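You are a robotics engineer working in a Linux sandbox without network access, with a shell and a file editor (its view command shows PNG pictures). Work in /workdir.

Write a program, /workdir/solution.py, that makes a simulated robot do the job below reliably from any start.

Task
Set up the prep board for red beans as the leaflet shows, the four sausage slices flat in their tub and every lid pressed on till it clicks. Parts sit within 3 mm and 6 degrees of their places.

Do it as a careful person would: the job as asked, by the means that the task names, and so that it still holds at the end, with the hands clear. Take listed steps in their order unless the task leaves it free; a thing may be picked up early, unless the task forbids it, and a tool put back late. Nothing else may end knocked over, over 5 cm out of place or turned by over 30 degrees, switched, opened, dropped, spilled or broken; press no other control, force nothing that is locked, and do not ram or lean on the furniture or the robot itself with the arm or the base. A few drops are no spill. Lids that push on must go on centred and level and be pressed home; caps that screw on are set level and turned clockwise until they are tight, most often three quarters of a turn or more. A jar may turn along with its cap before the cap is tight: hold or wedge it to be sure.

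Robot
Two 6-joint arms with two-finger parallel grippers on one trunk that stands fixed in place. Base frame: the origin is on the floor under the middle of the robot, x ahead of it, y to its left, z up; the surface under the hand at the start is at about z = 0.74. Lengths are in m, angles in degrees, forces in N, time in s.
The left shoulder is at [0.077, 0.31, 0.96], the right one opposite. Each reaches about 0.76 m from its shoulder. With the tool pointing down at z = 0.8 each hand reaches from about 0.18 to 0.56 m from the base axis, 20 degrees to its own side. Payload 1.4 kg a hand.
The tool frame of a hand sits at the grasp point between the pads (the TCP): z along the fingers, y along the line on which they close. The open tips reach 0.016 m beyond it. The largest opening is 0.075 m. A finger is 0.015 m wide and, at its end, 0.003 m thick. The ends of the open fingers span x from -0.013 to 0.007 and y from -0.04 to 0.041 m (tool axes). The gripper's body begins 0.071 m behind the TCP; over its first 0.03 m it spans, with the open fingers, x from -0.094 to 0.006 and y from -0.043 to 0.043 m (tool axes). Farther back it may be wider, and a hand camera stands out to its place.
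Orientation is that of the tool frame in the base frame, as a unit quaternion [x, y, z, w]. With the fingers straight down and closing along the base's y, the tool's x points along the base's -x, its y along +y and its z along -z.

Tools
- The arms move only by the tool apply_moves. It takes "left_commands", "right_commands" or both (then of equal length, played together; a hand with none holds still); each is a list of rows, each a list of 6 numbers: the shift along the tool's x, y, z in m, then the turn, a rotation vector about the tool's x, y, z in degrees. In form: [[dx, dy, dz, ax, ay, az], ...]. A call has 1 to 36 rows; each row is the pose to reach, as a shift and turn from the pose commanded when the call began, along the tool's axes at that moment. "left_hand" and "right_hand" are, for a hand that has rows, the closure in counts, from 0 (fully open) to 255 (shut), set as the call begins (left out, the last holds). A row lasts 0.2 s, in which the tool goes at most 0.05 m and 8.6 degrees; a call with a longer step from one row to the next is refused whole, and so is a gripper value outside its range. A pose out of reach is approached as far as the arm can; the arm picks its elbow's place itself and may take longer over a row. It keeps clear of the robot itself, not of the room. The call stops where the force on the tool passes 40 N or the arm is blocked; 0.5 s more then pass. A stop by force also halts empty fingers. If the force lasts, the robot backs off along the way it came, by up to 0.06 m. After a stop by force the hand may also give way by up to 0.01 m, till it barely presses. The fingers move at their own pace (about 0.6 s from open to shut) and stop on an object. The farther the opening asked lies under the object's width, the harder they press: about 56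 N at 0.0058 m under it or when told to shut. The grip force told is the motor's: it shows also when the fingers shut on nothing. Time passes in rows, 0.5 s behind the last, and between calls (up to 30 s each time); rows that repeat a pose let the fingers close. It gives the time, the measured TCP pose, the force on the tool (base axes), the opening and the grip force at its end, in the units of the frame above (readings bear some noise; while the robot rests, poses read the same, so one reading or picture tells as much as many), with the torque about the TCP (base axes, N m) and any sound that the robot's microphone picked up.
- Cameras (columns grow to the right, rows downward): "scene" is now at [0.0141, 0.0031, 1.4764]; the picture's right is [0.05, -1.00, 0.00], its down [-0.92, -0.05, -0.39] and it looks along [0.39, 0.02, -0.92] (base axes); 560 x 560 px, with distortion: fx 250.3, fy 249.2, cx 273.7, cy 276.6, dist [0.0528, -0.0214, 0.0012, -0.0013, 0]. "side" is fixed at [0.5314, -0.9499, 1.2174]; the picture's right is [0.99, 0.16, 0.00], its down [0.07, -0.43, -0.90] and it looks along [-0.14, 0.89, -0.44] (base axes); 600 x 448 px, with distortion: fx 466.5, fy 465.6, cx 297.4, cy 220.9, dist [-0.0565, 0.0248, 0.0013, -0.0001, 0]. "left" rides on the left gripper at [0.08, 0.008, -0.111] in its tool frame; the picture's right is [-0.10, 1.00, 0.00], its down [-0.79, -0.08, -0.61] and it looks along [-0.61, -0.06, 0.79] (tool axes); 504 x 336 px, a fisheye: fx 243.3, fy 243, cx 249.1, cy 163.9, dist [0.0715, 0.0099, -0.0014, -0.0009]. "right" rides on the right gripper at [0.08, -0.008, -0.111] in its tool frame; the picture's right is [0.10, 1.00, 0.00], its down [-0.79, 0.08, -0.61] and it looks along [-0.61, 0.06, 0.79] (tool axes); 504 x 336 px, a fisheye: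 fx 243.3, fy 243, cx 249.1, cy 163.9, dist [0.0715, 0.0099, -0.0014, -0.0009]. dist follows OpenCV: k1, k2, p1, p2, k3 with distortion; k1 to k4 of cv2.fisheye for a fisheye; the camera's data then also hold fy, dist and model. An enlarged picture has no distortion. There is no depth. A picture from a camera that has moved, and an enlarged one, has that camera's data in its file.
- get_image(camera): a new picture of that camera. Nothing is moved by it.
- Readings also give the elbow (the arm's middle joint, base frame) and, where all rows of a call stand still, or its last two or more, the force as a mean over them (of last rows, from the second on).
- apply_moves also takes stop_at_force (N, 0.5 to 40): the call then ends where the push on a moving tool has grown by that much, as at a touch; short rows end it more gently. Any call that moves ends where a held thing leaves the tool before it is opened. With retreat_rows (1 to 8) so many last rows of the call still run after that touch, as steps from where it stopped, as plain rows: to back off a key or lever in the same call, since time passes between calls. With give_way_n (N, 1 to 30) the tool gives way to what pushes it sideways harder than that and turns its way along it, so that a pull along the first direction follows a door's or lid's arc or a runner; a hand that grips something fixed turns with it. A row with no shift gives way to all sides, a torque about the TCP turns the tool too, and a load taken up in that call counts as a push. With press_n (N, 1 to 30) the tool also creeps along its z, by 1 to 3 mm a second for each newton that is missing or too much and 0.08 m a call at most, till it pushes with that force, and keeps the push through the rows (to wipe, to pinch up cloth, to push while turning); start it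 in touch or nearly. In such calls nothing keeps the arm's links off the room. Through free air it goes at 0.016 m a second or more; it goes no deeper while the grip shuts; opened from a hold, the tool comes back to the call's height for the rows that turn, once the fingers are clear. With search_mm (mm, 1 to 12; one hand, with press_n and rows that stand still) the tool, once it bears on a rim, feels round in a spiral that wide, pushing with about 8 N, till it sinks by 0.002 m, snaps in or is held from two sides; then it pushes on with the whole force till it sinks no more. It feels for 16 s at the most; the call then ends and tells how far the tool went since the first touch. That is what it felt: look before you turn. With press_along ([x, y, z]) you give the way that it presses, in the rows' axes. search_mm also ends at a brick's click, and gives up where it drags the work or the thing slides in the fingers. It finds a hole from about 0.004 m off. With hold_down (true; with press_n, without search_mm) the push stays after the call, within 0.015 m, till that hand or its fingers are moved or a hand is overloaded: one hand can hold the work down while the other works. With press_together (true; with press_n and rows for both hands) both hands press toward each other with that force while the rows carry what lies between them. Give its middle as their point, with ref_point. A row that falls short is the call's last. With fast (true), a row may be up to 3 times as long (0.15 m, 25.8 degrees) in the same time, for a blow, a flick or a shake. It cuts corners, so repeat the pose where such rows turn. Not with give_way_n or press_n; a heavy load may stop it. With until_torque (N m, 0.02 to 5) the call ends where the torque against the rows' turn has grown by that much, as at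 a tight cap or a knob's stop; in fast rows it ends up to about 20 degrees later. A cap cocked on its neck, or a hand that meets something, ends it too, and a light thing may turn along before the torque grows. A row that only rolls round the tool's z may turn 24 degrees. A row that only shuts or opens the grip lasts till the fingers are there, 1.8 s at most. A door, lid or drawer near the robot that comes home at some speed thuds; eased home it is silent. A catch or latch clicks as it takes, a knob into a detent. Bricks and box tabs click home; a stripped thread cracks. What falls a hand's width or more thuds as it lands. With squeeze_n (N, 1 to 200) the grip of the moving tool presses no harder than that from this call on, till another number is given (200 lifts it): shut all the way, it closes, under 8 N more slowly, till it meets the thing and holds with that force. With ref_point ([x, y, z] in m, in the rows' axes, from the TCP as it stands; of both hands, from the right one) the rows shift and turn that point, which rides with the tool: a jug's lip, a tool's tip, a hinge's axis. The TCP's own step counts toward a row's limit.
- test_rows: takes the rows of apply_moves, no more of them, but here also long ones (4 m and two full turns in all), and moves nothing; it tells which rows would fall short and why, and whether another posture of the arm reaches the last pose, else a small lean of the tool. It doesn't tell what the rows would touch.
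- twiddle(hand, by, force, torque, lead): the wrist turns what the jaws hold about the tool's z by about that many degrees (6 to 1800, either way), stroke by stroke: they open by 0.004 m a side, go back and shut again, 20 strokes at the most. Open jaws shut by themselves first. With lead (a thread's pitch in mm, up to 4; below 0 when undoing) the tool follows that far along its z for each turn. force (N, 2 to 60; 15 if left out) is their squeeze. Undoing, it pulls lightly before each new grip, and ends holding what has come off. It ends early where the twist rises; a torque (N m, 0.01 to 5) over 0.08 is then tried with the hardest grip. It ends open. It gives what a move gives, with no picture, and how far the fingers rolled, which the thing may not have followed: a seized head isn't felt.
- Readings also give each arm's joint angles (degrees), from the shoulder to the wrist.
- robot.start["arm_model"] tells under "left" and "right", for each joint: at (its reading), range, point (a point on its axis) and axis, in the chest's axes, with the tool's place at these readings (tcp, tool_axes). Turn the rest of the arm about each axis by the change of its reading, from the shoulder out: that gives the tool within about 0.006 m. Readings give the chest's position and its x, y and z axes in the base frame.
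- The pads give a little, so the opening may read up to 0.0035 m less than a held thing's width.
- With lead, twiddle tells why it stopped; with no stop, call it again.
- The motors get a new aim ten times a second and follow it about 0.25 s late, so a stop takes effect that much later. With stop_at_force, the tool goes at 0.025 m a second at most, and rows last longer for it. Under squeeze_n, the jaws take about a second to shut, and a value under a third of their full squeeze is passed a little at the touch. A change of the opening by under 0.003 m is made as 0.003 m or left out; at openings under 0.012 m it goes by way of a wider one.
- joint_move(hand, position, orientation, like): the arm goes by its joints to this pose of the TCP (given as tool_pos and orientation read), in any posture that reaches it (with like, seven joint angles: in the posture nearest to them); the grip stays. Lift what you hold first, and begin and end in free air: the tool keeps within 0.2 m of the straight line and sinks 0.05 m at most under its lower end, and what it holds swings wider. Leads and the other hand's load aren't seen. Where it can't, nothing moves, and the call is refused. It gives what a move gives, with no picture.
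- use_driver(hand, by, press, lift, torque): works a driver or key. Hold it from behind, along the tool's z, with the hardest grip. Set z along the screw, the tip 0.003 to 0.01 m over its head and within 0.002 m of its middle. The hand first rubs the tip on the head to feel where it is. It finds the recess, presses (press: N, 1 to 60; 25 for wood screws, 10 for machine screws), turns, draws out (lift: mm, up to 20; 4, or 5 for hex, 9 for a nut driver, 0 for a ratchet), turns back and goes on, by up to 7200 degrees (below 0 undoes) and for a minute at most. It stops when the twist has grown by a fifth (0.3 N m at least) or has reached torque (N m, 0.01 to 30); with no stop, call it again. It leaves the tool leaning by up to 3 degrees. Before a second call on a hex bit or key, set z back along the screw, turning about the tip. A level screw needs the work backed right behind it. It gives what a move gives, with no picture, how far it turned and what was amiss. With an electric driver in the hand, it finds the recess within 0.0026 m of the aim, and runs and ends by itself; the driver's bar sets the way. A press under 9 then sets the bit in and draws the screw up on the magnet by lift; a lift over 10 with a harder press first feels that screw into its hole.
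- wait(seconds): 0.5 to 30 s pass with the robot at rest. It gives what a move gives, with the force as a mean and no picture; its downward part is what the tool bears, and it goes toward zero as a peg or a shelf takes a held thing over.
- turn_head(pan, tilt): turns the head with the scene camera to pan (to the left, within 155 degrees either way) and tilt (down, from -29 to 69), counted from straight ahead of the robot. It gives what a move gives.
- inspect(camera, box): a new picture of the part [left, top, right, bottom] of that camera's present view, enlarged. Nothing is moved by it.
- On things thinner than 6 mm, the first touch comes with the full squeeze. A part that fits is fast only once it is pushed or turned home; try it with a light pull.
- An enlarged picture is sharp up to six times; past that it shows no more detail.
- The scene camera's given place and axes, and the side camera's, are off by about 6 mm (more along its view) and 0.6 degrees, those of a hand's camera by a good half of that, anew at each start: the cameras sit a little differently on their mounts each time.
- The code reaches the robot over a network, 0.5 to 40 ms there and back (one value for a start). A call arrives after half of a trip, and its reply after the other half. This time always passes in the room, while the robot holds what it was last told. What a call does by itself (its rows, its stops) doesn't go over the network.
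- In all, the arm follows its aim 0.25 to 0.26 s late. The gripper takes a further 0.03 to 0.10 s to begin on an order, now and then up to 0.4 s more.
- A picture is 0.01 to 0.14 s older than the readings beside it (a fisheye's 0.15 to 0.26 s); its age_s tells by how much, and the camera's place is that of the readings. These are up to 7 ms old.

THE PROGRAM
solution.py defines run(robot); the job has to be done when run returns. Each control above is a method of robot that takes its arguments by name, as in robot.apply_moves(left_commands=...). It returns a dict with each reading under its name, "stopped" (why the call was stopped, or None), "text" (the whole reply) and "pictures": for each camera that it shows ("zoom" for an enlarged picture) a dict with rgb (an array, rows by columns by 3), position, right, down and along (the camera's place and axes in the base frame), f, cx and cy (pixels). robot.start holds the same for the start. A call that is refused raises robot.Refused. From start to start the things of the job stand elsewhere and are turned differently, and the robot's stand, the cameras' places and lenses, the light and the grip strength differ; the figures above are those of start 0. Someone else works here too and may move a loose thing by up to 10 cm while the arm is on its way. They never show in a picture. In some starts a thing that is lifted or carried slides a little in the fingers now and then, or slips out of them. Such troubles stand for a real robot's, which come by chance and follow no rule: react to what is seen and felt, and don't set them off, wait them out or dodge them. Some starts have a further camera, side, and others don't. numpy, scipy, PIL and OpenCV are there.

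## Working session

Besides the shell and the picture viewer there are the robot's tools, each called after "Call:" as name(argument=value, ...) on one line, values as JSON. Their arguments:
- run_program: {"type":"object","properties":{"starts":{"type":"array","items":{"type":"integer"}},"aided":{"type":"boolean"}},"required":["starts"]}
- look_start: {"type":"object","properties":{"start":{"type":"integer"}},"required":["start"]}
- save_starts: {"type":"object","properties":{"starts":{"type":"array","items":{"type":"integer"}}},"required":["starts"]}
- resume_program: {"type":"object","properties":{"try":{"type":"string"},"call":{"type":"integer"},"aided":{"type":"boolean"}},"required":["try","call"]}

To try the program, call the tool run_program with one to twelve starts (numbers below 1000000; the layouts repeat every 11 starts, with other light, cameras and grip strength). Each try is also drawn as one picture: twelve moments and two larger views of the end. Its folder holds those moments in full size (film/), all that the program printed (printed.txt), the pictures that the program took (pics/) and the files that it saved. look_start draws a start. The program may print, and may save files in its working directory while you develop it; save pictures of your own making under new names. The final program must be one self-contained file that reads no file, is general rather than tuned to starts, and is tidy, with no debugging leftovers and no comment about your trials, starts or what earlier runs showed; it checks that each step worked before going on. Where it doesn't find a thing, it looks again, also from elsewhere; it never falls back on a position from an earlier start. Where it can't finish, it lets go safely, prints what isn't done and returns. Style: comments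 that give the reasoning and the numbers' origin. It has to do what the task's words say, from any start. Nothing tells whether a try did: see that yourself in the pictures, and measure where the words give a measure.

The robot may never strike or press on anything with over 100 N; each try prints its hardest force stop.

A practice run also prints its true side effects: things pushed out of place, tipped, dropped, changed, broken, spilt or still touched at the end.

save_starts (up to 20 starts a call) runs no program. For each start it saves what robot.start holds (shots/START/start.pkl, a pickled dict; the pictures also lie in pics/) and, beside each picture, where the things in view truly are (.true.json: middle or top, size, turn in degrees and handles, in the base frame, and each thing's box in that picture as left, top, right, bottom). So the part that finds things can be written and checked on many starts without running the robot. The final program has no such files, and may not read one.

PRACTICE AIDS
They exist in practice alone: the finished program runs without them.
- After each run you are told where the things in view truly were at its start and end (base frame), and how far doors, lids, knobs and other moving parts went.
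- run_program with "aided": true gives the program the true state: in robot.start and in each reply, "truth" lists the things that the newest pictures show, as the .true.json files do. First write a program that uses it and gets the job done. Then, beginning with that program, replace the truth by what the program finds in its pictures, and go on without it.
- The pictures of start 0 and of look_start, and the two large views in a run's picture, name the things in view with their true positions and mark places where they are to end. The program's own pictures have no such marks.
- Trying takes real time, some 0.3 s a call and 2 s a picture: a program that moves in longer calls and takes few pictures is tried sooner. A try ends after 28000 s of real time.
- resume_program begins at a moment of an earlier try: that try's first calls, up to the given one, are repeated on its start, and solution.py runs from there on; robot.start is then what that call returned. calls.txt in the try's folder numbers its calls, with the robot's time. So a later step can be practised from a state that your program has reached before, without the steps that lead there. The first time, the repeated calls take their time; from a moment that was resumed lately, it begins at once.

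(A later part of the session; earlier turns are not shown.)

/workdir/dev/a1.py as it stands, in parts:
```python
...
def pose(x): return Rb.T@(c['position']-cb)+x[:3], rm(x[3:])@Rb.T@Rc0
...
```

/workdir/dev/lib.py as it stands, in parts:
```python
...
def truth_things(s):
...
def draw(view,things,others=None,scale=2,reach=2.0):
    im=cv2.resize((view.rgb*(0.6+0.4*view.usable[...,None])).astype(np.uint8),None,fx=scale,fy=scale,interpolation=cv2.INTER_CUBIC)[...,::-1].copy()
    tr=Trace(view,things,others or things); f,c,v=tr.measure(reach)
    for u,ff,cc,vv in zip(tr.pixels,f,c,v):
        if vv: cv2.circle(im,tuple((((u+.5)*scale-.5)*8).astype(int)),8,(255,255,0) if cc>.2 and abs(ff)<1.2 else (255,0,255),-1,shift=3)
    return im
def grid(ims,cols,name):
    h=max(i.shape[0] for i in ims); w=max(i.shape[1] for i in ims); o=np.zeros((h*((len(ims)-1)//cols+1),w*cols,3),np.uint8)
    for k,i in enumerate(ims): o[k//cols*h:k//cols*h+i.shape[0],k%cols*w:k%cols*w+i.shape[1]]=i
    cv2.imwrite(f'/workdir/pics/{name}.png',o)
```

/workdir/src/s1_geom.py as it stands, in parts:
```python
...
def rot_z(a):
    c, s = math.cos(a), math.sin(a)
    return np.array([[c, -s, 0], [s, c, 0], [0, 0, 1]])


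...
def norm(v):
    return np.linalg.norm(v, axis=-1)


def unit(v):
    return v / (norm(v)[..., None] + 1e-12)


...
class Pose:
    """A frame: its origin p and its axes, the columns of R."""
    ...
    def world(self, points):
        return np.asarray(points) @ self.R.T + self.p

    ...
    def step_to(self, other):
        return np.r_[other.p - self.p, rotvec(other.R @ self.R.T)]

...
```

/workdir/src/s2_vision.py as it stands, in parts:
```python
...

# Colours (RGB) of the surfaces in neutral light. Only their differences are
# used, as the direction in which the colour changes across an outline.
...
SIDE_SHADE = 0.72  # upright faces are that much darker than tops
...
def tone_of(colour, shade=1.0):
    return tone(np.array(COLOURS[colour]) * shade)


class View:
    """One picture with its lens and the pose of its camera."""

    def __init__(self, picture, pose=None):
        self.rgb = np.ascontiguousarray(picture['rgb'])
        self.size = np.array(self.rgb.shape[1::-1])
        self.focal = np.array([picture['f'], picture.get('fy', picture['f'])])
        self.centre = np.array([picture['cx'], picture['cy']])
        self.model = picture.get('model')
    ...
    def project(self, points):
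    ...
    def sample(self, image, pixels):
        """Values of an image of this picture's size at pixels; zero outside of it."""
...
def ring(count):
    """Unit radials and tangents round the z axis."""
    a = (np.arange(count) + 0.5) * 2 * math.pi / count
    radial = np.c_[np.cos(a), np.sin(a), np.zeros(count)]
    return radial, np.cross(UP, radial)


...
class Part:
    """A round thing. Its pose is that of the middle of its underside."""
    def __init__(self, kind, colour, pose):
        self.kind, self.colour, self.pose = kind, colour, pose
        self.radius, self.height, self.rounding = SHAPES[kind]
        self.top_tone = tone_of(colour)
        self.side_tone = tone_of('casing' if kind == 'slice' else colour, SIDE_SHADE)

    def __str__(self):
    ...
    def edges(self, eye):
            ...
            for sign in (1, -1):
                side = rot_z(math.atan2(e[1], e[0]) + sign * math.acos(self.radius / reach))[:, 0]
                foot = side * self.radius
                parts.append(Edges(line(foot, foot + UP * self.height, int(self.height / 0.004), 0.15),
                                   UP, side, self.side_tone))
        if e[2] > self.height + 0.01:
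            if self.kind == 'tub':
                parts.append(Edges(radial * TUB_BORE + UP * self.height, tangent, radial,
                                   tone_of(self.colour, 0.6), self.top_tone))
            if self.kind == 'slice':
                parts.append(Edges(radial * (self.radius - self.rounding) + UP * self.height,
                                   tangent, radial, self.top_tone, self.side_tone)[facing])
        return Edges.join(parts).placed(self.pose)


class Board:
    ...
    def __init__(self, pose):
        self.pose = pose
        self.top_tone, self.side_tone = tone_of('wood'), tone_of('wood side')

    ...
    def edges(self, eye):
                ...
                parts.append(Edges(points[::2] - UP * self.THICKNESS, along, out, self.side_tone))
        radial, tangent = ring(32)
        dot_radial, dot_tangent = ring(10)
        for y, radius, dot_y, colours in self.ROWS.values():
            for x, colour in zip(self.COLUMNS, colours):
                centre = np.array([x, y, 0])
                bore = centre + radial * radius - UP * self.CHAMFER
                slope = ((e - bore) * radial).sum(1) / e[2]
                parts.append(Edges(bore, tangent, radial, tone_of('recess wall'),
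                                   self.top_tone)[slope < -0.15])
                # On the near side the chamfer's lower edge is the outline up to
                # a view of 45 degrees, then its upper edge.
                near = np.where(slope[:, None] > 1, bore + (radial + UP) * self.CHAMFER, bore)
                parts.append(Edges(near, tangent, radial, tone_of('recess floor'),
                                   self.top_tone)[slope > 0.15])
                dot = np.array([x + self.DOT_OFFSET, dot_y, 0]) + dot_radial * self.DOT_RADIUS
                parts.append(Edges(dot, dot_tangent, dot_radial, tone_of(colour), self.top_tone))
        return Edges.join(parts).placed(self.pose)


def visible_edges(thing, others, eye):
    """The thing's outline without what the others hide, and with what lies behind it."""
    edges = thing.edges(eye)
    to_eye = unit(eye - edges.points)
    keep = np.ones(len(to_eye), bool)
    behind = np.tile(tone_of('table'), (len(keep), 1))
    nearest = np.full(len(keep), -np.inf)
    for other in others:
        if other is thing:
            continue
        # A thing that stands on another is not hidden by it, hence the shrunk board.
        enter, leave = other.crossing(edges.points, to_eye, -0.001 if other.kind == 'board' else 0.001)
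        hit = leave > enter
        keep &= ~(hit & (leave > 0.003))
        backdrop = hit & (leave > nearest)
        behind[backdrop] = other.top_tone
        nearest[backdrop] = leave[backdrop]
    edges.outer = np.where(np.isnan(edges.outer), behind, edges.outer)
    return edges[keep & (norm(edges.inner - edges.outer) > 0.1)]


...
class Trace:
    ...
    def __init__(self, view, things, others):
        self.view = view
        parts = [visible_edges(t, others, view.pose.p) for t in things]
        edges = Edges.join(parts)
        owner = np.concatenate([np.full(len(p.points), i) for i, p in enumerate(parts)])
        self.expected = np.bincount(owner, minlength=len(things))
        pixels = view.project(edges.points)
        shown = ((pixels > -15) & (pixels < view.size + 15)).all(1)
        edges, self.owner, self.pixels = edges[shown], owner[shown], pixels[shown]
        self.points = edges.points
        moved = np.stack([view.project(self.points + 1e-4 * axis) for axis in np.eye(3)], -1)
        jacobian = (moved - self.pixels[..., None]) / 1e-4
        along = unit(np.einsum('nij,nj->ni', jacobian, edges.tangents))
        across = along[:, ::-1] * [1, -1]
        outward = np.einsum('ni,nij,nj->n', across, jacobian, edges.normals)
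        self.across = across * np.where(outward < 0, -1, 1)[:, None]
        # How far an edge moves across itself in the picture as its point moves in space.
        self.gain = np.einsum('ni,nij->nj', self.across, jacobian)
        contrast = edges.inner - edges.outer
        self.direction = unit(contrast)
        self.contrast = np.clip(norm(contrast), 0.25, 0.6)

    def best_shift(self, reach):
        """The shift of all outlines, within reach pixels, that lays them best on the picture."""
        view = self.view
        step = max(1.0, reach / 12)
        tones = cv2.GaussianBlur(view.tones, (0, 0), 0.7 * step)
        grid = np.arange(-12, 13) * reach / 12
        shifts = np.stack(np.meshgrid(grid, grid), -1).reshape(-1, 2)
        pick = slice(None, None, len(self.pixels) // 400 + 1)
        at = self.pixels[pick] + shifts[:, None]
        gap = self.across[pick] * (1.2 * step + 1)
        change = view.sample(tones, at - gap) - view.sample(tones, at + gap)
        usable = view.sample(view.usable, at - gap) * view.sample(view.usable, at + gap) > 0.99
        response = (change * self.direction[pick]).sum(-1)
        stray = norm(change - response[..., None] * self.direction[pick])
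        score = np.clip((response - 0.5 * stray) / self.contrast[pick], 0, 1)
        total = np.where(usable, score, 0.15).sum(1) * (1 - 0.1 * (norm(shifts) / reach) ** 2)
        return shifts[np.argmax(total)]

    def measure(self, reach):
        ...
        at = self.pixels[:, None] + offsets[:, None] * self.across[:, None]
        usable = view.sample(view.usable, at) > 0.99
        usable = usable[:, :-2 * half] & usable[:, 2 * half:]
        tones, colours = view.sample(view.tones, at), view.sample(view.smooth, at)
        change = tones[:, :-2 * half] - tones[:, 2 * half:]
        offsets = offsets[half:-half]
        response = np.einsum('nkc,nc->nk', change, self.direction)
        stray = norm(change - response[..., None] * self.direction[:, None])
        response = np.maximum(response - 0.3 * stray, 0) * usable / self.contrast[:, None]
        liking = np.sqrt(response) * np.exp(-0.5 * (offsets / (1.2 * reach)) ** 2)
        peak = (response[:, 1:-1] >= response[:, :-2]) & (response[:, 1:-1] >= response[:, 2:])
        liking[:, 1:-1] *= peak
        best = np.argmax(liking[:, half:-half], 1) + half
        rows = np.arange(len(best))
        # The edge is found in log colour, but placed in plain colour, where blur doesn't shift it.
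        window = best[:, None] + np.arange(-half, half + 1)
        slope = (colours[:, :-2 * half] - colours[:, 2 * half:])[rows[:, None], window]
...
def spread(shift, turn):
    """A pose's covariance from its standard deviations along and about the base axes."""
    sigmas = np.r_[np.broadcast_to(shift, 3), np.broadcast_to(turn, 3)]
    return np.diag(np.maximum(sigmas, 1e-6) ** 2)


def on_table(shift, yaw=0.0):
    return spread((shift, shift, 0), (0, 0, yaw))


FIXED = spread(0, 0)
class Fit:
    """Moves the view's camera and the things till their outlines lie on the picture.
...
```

View /workdir/pics/a.png

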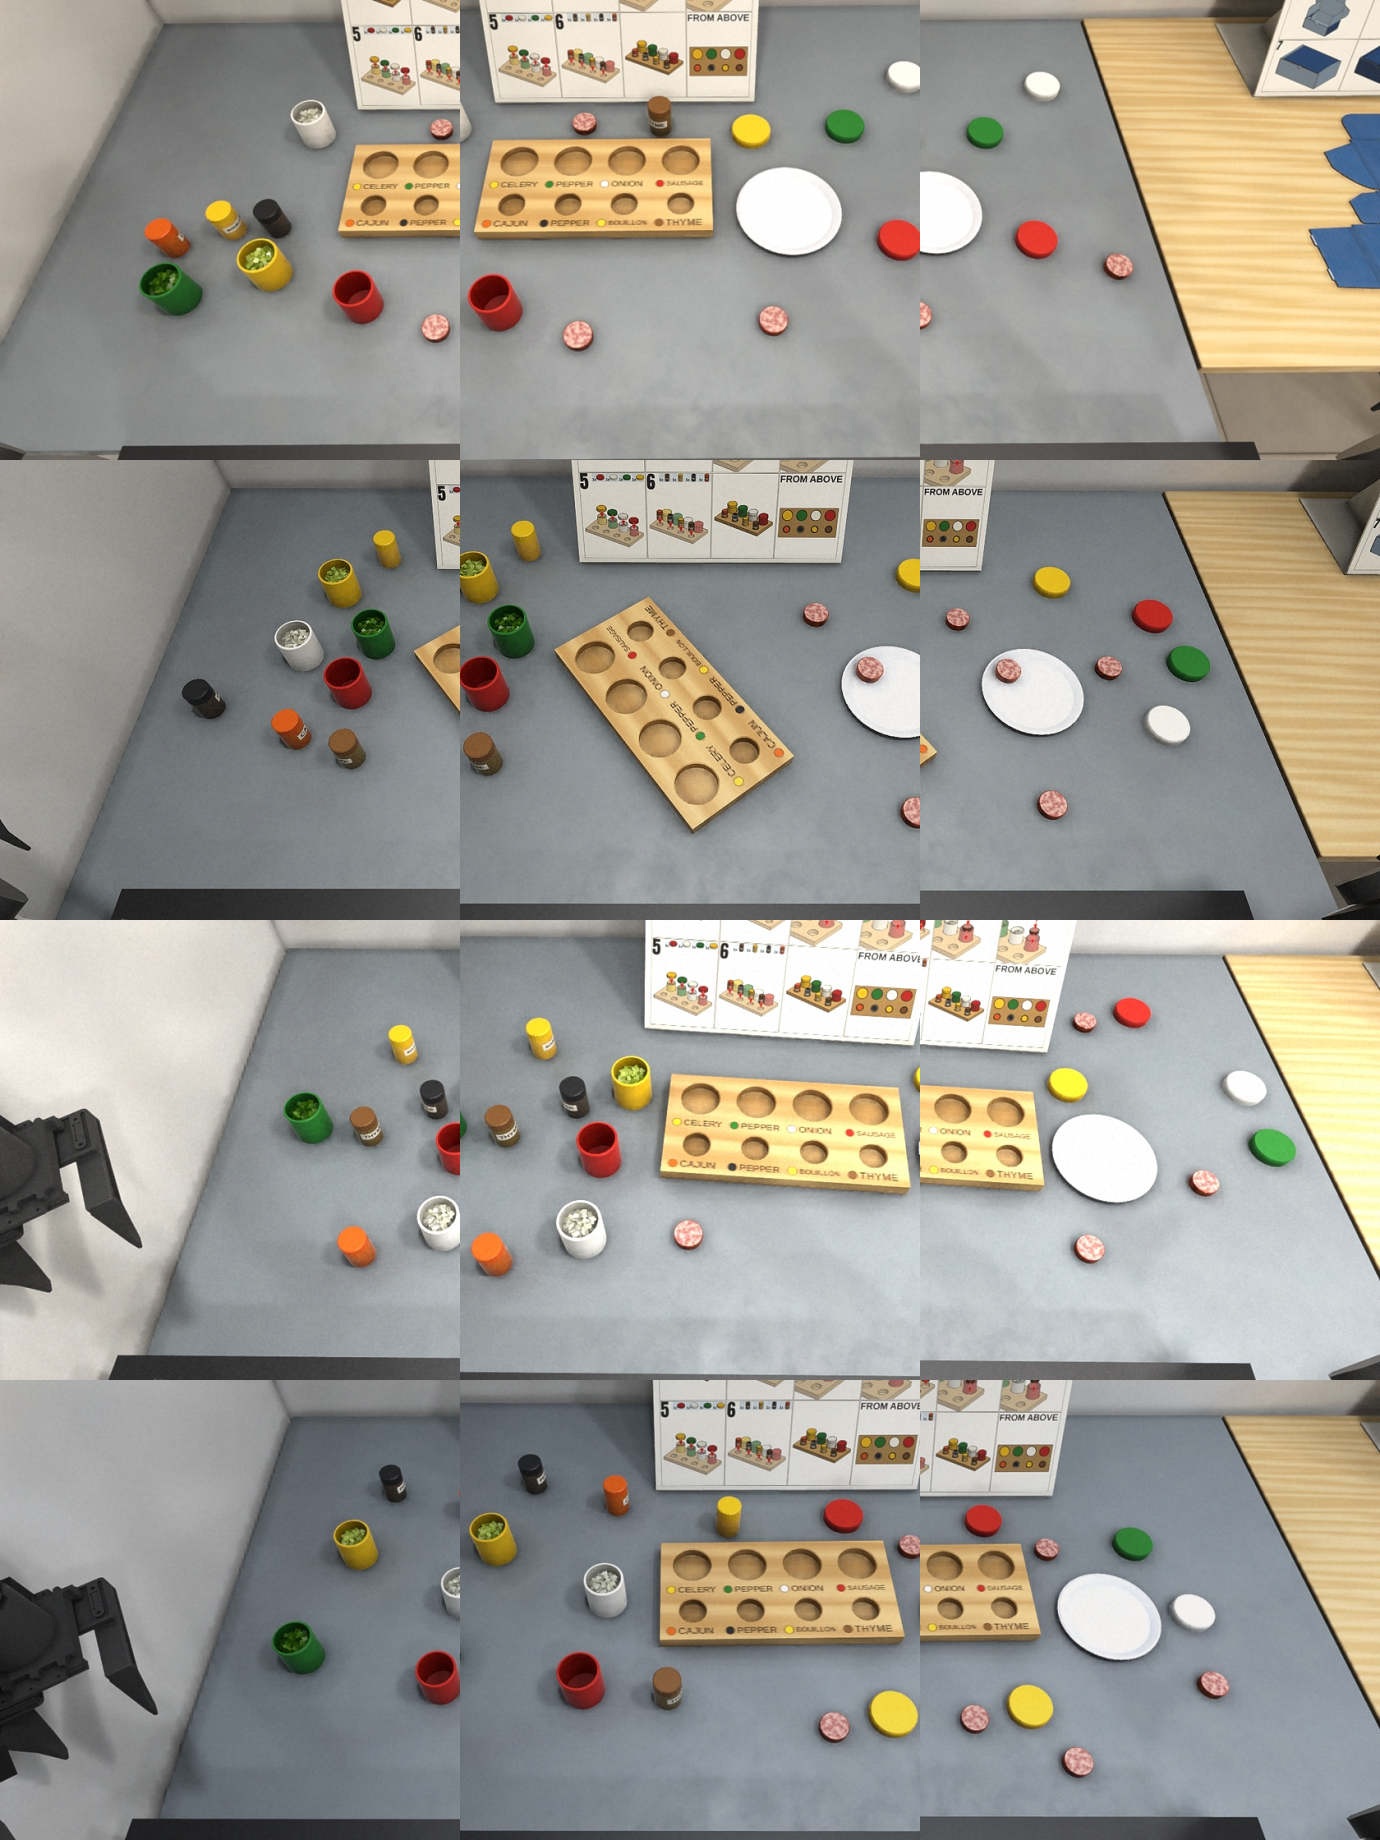

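```bash
cd /workdir/runs/006_start9 && cat calls.txt | cut -c1-200 | head -8; cd /workdir/dev; python3 - <<'EOF'
from lib import *
ims=[pickle.load(open(f'../runs/006_start{s}/out.pkl','rb'))['full']['rgb'][...,::-1] for s in (6,9,8)]
grid(ims,3,'a')
EOF
```

```text
1 1.1 s apply_moves
2 2.3 s apply_moves
3 3.3 s wait
4 3.3 s inspect
5 4.9 s apply_moves
6 5.8 s apply_moves
7 7.3 s apply_moves
8 8.3 s wait
```

View /workdir/pics/a.png

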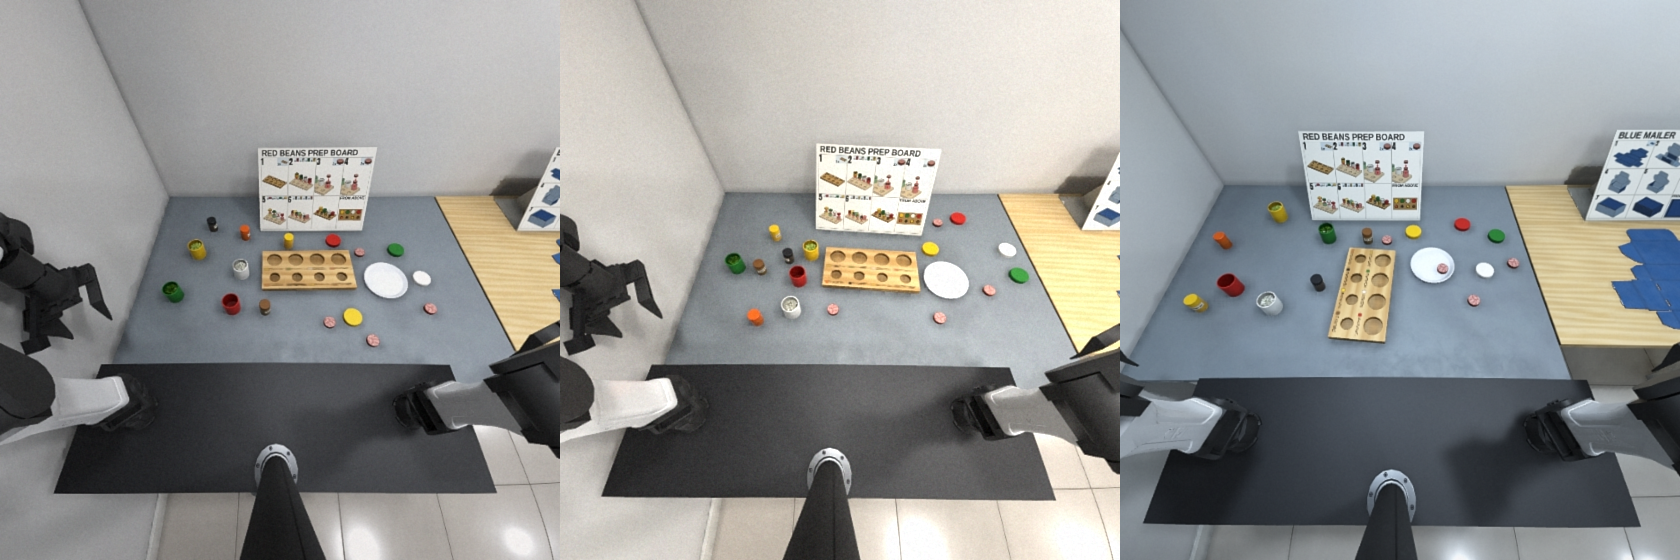

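```bash
cd /workdir/dev
cat > ../src/s4_find.py <<'EOF'
def stitch(pictures):
    """One picture from several enlargements of the same view, which differ only in scale and shift."""
    focal = max(p['f'] for p in pictures)
    spans = [(np.array([[0, 0], p['rgb'].shape[1::-1]]) - (p['cx'], p['cy'])) * focal / p['f']
             for p in pictures]
    low, high = np.floor(np.min(spans, (0, 1))), np.ceil(np.max(spans, (0, 1)))
    size = tuple((high - low).astype(int))
    rgb, filled = np.zeros((size[1], size[0], 3), np.uint8), np.zeros(size[::-1], np.uint8)
    for p in pictures:
        k = focal / p['f']
        warp = np.array([[k, 0, -low[0] - k * p['cx']], [0, k, -low[1] - k * p['cy']]])
        inside = cv2.warpAffine(np.ones(p['rgb'].shape[:2], np.float32), warp, size) > 0.99
        rgb[inside] = cv2.warpAffine(p['rgb'], warp, size, flags=cv2.INTER_CUBIC,
                                     borderMode=cv2.BORDER_REPLICATE)[inside]
        filled[inside] = 1
    view = View(dict(pictures[0], rgb=rgb, f=focal, cx=-low[0], cy=-low[1]))
    view.usable = cv2.erode(filled, np.ones((5, 5))).astype(np.float32)
    return view
EOF
cat > a6.py <<'EOF'
from lib import *
S={}
for s in range(11):
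    o=pickle.load(open(f'../runs/006_start{s}/out.pkl','rb')); v=stitch(o['zoom']); T=truth_things(s)
    lids=[t for t in o['truth'] if t['name']=='tub lid']
    g=np.stack(np.meshgrid(np.linspace(.25,.7,30),np.linspace(-.4,.4,40),[.74]),-1).reshape(-1,3)
    tab=np.median(v.sample(v.tones,v.project(g)),0)
    for t in lids:
        c=np.array(t['centre']); k=v.sample(v.tones,v.project(c[None]))[0]-tab+tone_of('table')
        col=min(('red','green','yellow','white'),key=lambda n:norm(tone_of(n)-k)); T.append(Part('lid',col,Pose(c-[0,0,.007])))
    f=Fit(v,{t:on_table(.0004,.01) for t in T},T,spread(.008,.7*DEG),reach=2*DEG)
    d=v.stated.step_to(v.pose); print(s,len(lids),np.round(d[:3]*1e3,1),np.round(d[3:]/DEG,2),round(f.overall,2),'table',np.round(np.median(v.sample(v.smooth,v.project(g)),0)),np.round(np.percentile(v.sample(v.tones,v.project(g))[:,0]-tab[0],[15,85]),2))
    def add(n,P): S.setdefault(n,[]).append(np.median(v.sample(v.tones,v.project(P)),0)-tab)
    rad,_=ring(24)
    for t in T:
        if t.kind=='board':
            add('wood',t.pose.world(np.c_[np.linspace(-.16,.16,50),np.linspace(.075,.078,50),np.zeros(50)])); add('wood2',t.pose.world(np.c_[np.zeros(50),np.linspace(-.06,.078,50),np.zeros(50)]))
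            add('floor',t.pose.world(rad*.008+[.04,.042,0])); continue
        add(f'{t.colour} {t.kind} top',t.top+rad*(.0256 if t.kind=='tub' else t.radius*.6))
        e=unit((v.pose.p-t.pose.p)*[1,1,0]); add(f'{t.colour} {t.kind} side',np.array([t.pose.p+rot_z(a)@e*t.radius+UP*t.height*h for a in np.linspace(-1,1,9) for h in(.2,.35,.7)]))
        if t.kind=='tub': add(f'{t.colour} tub in',t.top+rad*.018)
for k in sorted(S): a=np.array(S[k]); print(f'{k:18}',np.round(a.mean(0),2),np.round(a.min(0),2),np.round(a.max(0),2))
EOF
python3 a6.py
```

```text
0 3 [ 1.6 -1.1  0.8] [ 0.04 -0.48  0.17] 0.84 table [151. 159. 160.] [-0.13  0.12]
1 3 [ 6.2 -7.9  5.3] [ 0.37  0.22 -0.16] 0.87 table [160. 157. 150.] [-0.14  0.09]
2 3 [-2.7  0.9  1.1] [ 0.1   0.23 -0.7 ] 0.86 table [133. 134. 136.] [-0.12  0.12]
3 3 [-2.4  2.7  5. ] [-0.11  0.03  0.04] 0.87 table [151. 165. 179.] [-0.12  0.12]
4 3 [ 0.4 -8.  -1.6] [-0.2  -0.17  0.46] 0.85 table [170. 166. 160.] [-0.12  0.13]
5 3 [-3.4 -3.4  5.9] [-0.35  0.57  0.  ] 0.88 table [133. 137. 135.] [-0.17  0.12]
6 3 [-2.1  4.   6.5] [-0.02  0.08  0.05] 0.86 table [123. 127. 128.] [-0.17  0.17]
7 3 [10.6 -8.2 -3.7] [ 0.31 -0.4   0.29] 0.88 table [132. 148. 162.] [-0.13  0.13]
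8 3 [10.3 -7.  -5. ] [ 0.28 -0.64  0.36] 0.86 table [157. 176. 186.] [-0.12  0.1 ]
9 3 [ 6.  -7.5  2.2] [-0.12  0.63  0.53] 0.84 table [168. 170. 164.] [-0.17  0.17]
10 3 [ 5.3 -0.4 -0.4] [-0.09  0.47 -0.32] 0.85 table [149. 161. 164.] [-0.21  0.11]
black jar side     [-0.95  0.07  0.13] [-1.07  0.06  0.09] [-0.81  0.09  0.15]
black jar top      [-0.93  0.02  0.01] [-1.02  0.02 -0.  ] [-0.82  0.03  0.02]
brown jar side     [-0.67  0.14  0.36] [-0.8   0.1   0.24] [-0.56  0.16  0.48]
brown jar top      [-0.43  0.28  0.57] [-0.55  0.25  0.49] [-0.25  0.3   0.61]
floor              [-0.07  0.2   0.49] [-0.22  0.19  0.44] [0.04 0.21 0.52]
green lid side     [-1.08 -0.38  0.19] [-1.19 -0.42  0.16] [-0.98 -0.34  0.22]
green lid top      [-0.55 -0.55  0.33] [-0.62 -0.56  0.32] [-0.38 -0.51  0.34]
green tub in       [-1.35 -0.43  0.52] [-1.48 -0.55  0.43] [-1.07 -0.33  0.61]
green tub side     [-0.94 -0.45  0.24] [-1.03 -0.52  0.19] [-0.81 -0.35  0.29]
green tub top      [-0.49 -0.37  0.22] [-0.56 -0.39  0.19] [-0.36 -0.32  0.25]
meat slice side    [-0.78  0.24  0.21] [-1.1   0.12  0.1 ] [-0.32  0.36  0.34]
meat slice top     [0.17 0.21 0.19] [0.07 0.1  0.12] [0.31 0.24 0.21]
orange jar side    [-0.66  0.46  0.74] [-0.77  0.39  0.57] [-0.51  0.5   0.91]
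orange jar top     [-0.36  0.55  1.12] [-0.45  0.47  1.03] [-0.25  0.59  1.19]
red tub in         [-1.46  1.09  0.77] [-1.56  1.05  0.71] [-1.28  1.11  0.8 ]
red tub side       [-0.87  0.81  0.54] [-1.01  0.69  0.44] [-0.71  0.91  0.63]
red tub top        [-0.45  0.66  0.45] [-0.54  0.59  0.39] [-0.35  0.74  0.51]
white lid side     [-0.17  0.02  0.05] [-0.25  0.02  0.04] [-0.03  0.03  0.05]
white lid top      [0.42 0.04 0.07] [ 0.33 -0.01 -0.01] [0.55 0.08 0.13]
white tub in       [-0.14  0.04  0.1 ] [-0.23  0.03  0.1 ] [-0.04  0.04  0.11]
white tub side     [0.03 0.03 0.07] [-0.12  0.02  0.05] [0.21 0.05 0.09]
white tub top      [0.33 0.03 0.06] [ 0.25 -0.    0.02] [0.43 0.07 0.11]
wood               [0.1  0.17 0.46] [-0.03  0.13  0.43] [0.15 0.19 0.49]
wood2              [0.16 0.14 0.41] [0.05 0.08 0.38] [0.21 0.17 0.44]
yellow jar side    [-0.39  0.19  0.79] [-0.52  0.17  0.63] [-0.27  0.21  0.89]
yellow jar top     [-0.12  0.13  1.28] [-0.2   0.03  1.1 ] [-0.01  0.16  1.38]
yellow lid side    [-0.6   0.16  0.85] [-0.68  0.14  0.61] [-0.53  0.17  0.98]
yellow lid top     [-0.05  0.11  1.17] [-0.19 -0.01  0.78] [0.17 0.15 1.35]
yellow tub in      [-0.8   0.09  1.19] [-0.92  0.    0.95] [-0.69  0.16  1.4 ]
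yellow tub side    [-0.48  0.17  1.17] [-0.57  0.17  1.05] [-0.42  0.18  1.24]
yellow tub top     [-0.04  0.11  0.75] [-0.14  0.04  0.64] [0.03 0.13 0.85]
```

```bash
cd /workdir/dev && python3 - <<'EOF'
import re
p='../src/s2_vision.py'; s=open(p).read()
a=s.index('# Colours (RGB)'); b=s.index('class View:')
s=s[:a]+'''# A tone is a log colour on three axes: brightness, red against green, yellow
# against blue. Exposure and colour cast cancel in the difference of two tones.
TONE_AXES = np.array([[0.3, 0.3, 0.3], [0.71, -0.71, 0], [0.41, 0.41, -0.82]], np.float32)
# Each surface's tone less the table's, on top and on an upright side, as measured in pictures.
TONES = {name: np.array(pair) for name, pair in {
    'table': ((0, 0, 0), (0, 0, 0)),
    'wood': ((0.13, 0.16, 0.44), (-0.6, 0.17, 0.45)),
    'recess': ((-0.1, 0.2, 0.49), (-0.55, 0.25, 0.6)),
    'red': ((-0.5, 0.95, 0.65), (-0.9, 0.9, 0.6)),
    'green': ((-0.55, -0.55, 0.33), (-1.0, -0.47, 0.25)),
    'yellow': ((-0.07, 0.12, 1.2), (-0.48, 0.17, 1.0)),
    'white': ((0.42, 0.04, 0.07), (0.05, 0.03, 0.07)),
    'orange': ((-0.36, 0.55, 1.12), (-0.66, 0.5, 0.85)),
    'black': ((-0.93, 0.02, 0.01), (-1.0, 0.07, 0.13)),
    'brown': ((-0.43, 0.28, 0.57), (-0.75, 0.18, 0.45)),
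    'meat': ((0.17, 0.21, 0.19), (-0.85, 0.45, 0.4)),
}.items()}
DARKER = np.array([-0.6, 0, 0])


def tone(rgb):
    return np.log(rgb + 12) @ TONE_AXES.T


'''+s[b:]
s=s.replace("""        self.top_tone = tone_of(colour)
        self.side_tone = tone_of('casing' if kind == 'slice' else colour, SIDE_SHADE)
""","""        self.top_tone, self.side_tone = TONES[colour]
""")
s=s.replace("tone_of(self.colour, 0.6), self.top_tone","self.top_tone + DARKER, self.top_tone")
s=s.replace("tone_of('wood'), tone_of('wood side')","TONES['wood']")
s=s.replace("tone_of('recess wall')","TONES['recess'][1]").replace("tone_of('recess floor')","TONES['recess'][0]").replace("tone_of(colour)","TONES[colour][0]")
s=s.replace("np.tile(tone_of('table'), (len(keep), 1))","np.zeros((len(keep), 3))")
s=s.replace("    return edges[keep & (norm(edges.inner - edges.outer) > 0.1)]","    return edges[keep]")
s=s.replace("""        self.direction = unit(contrast)
""","""        # Where both sides are much alike, shading decides which is the brighter.
        self.either_way = norm(contrast) < 0.2
        self.direction = np.where(self.either_way[:, None], (1.0, 0, 0), unit(contrast))
""")
s=s.replace("""        score = np.clip((response - 0.5""","""        response = np.where(self.either_way[pick], 0.7 * np.abs(response), response)
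        score = np.clip((response - 0.5""")
s=s.replace("""        response = np.maximum(response - 0.3""","""        response = np.where(self.either_way[:, None], np.abs(response), response)
        response = np.maximum(response - 0.3""")
open(p,'w').write(s)
EOF
cat > a7.py <<'EOF'
from lib import *
o=pickle.load(open('../runs/005_start0/out.pkl','rb')); ims=[]
for k,P in (('tub',Part('tub','red',Pose((.665,.484,.74)))),('jar',Part('jar','black',Pose((.362,.289,.74)))),('lid',Part('lid','green',Pose((.632,-.434,.74)))),('slice',Part('slice','meat',Pose((.356,-.288,.74))))):
    v=View(o[k]); f=Fit(v,{P:FIXED},[P],spread(.012,2*DEG if k in('tub','jar') else .6*DEG),reach=(5 if k in('tub','jar') else 1.2)*DEG)
    u=v.project(P.middle); h=int(P.radius*1.9*v.focal[0]/norm(P.middle-v.pose.p)*(1.3 if k=='jar' else 1 if k=='tub' else .7)); sc=350/h
    im=draw(v,[P],scale=sc); c=(u*sc).astype(int); ims.append(im[max(0,c[1]-350):c[1]+350,max(0,c[0]-350):c[0]+350]); print(k,f.support[P],v.stated.step_to(v.pose))
grid([cv2.resize(i,None,fx=.8,fy=.8,interpolation=cv2.INTER_AREA) for i in ims],2,'a')
EOF
python3 a7.py
```

```text
tub 0.8253968253968254 [-0.0021 -0.0025  0.0006 -0.0011  0.0004 -0.003 ]
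jar 0.8026315789473685 [ 0.0026 -0.0014  0.0005  0.0046  0.0059 -0.002 ]
lid 0.8703703703703703 [-0.002   0.0132  0.009  -0.0155  0.0036  0.0018]
slice 0.6538461538461539 [-0.0034  0.0057 -0.0049  0.0039  0.0042  0.001 ]
```

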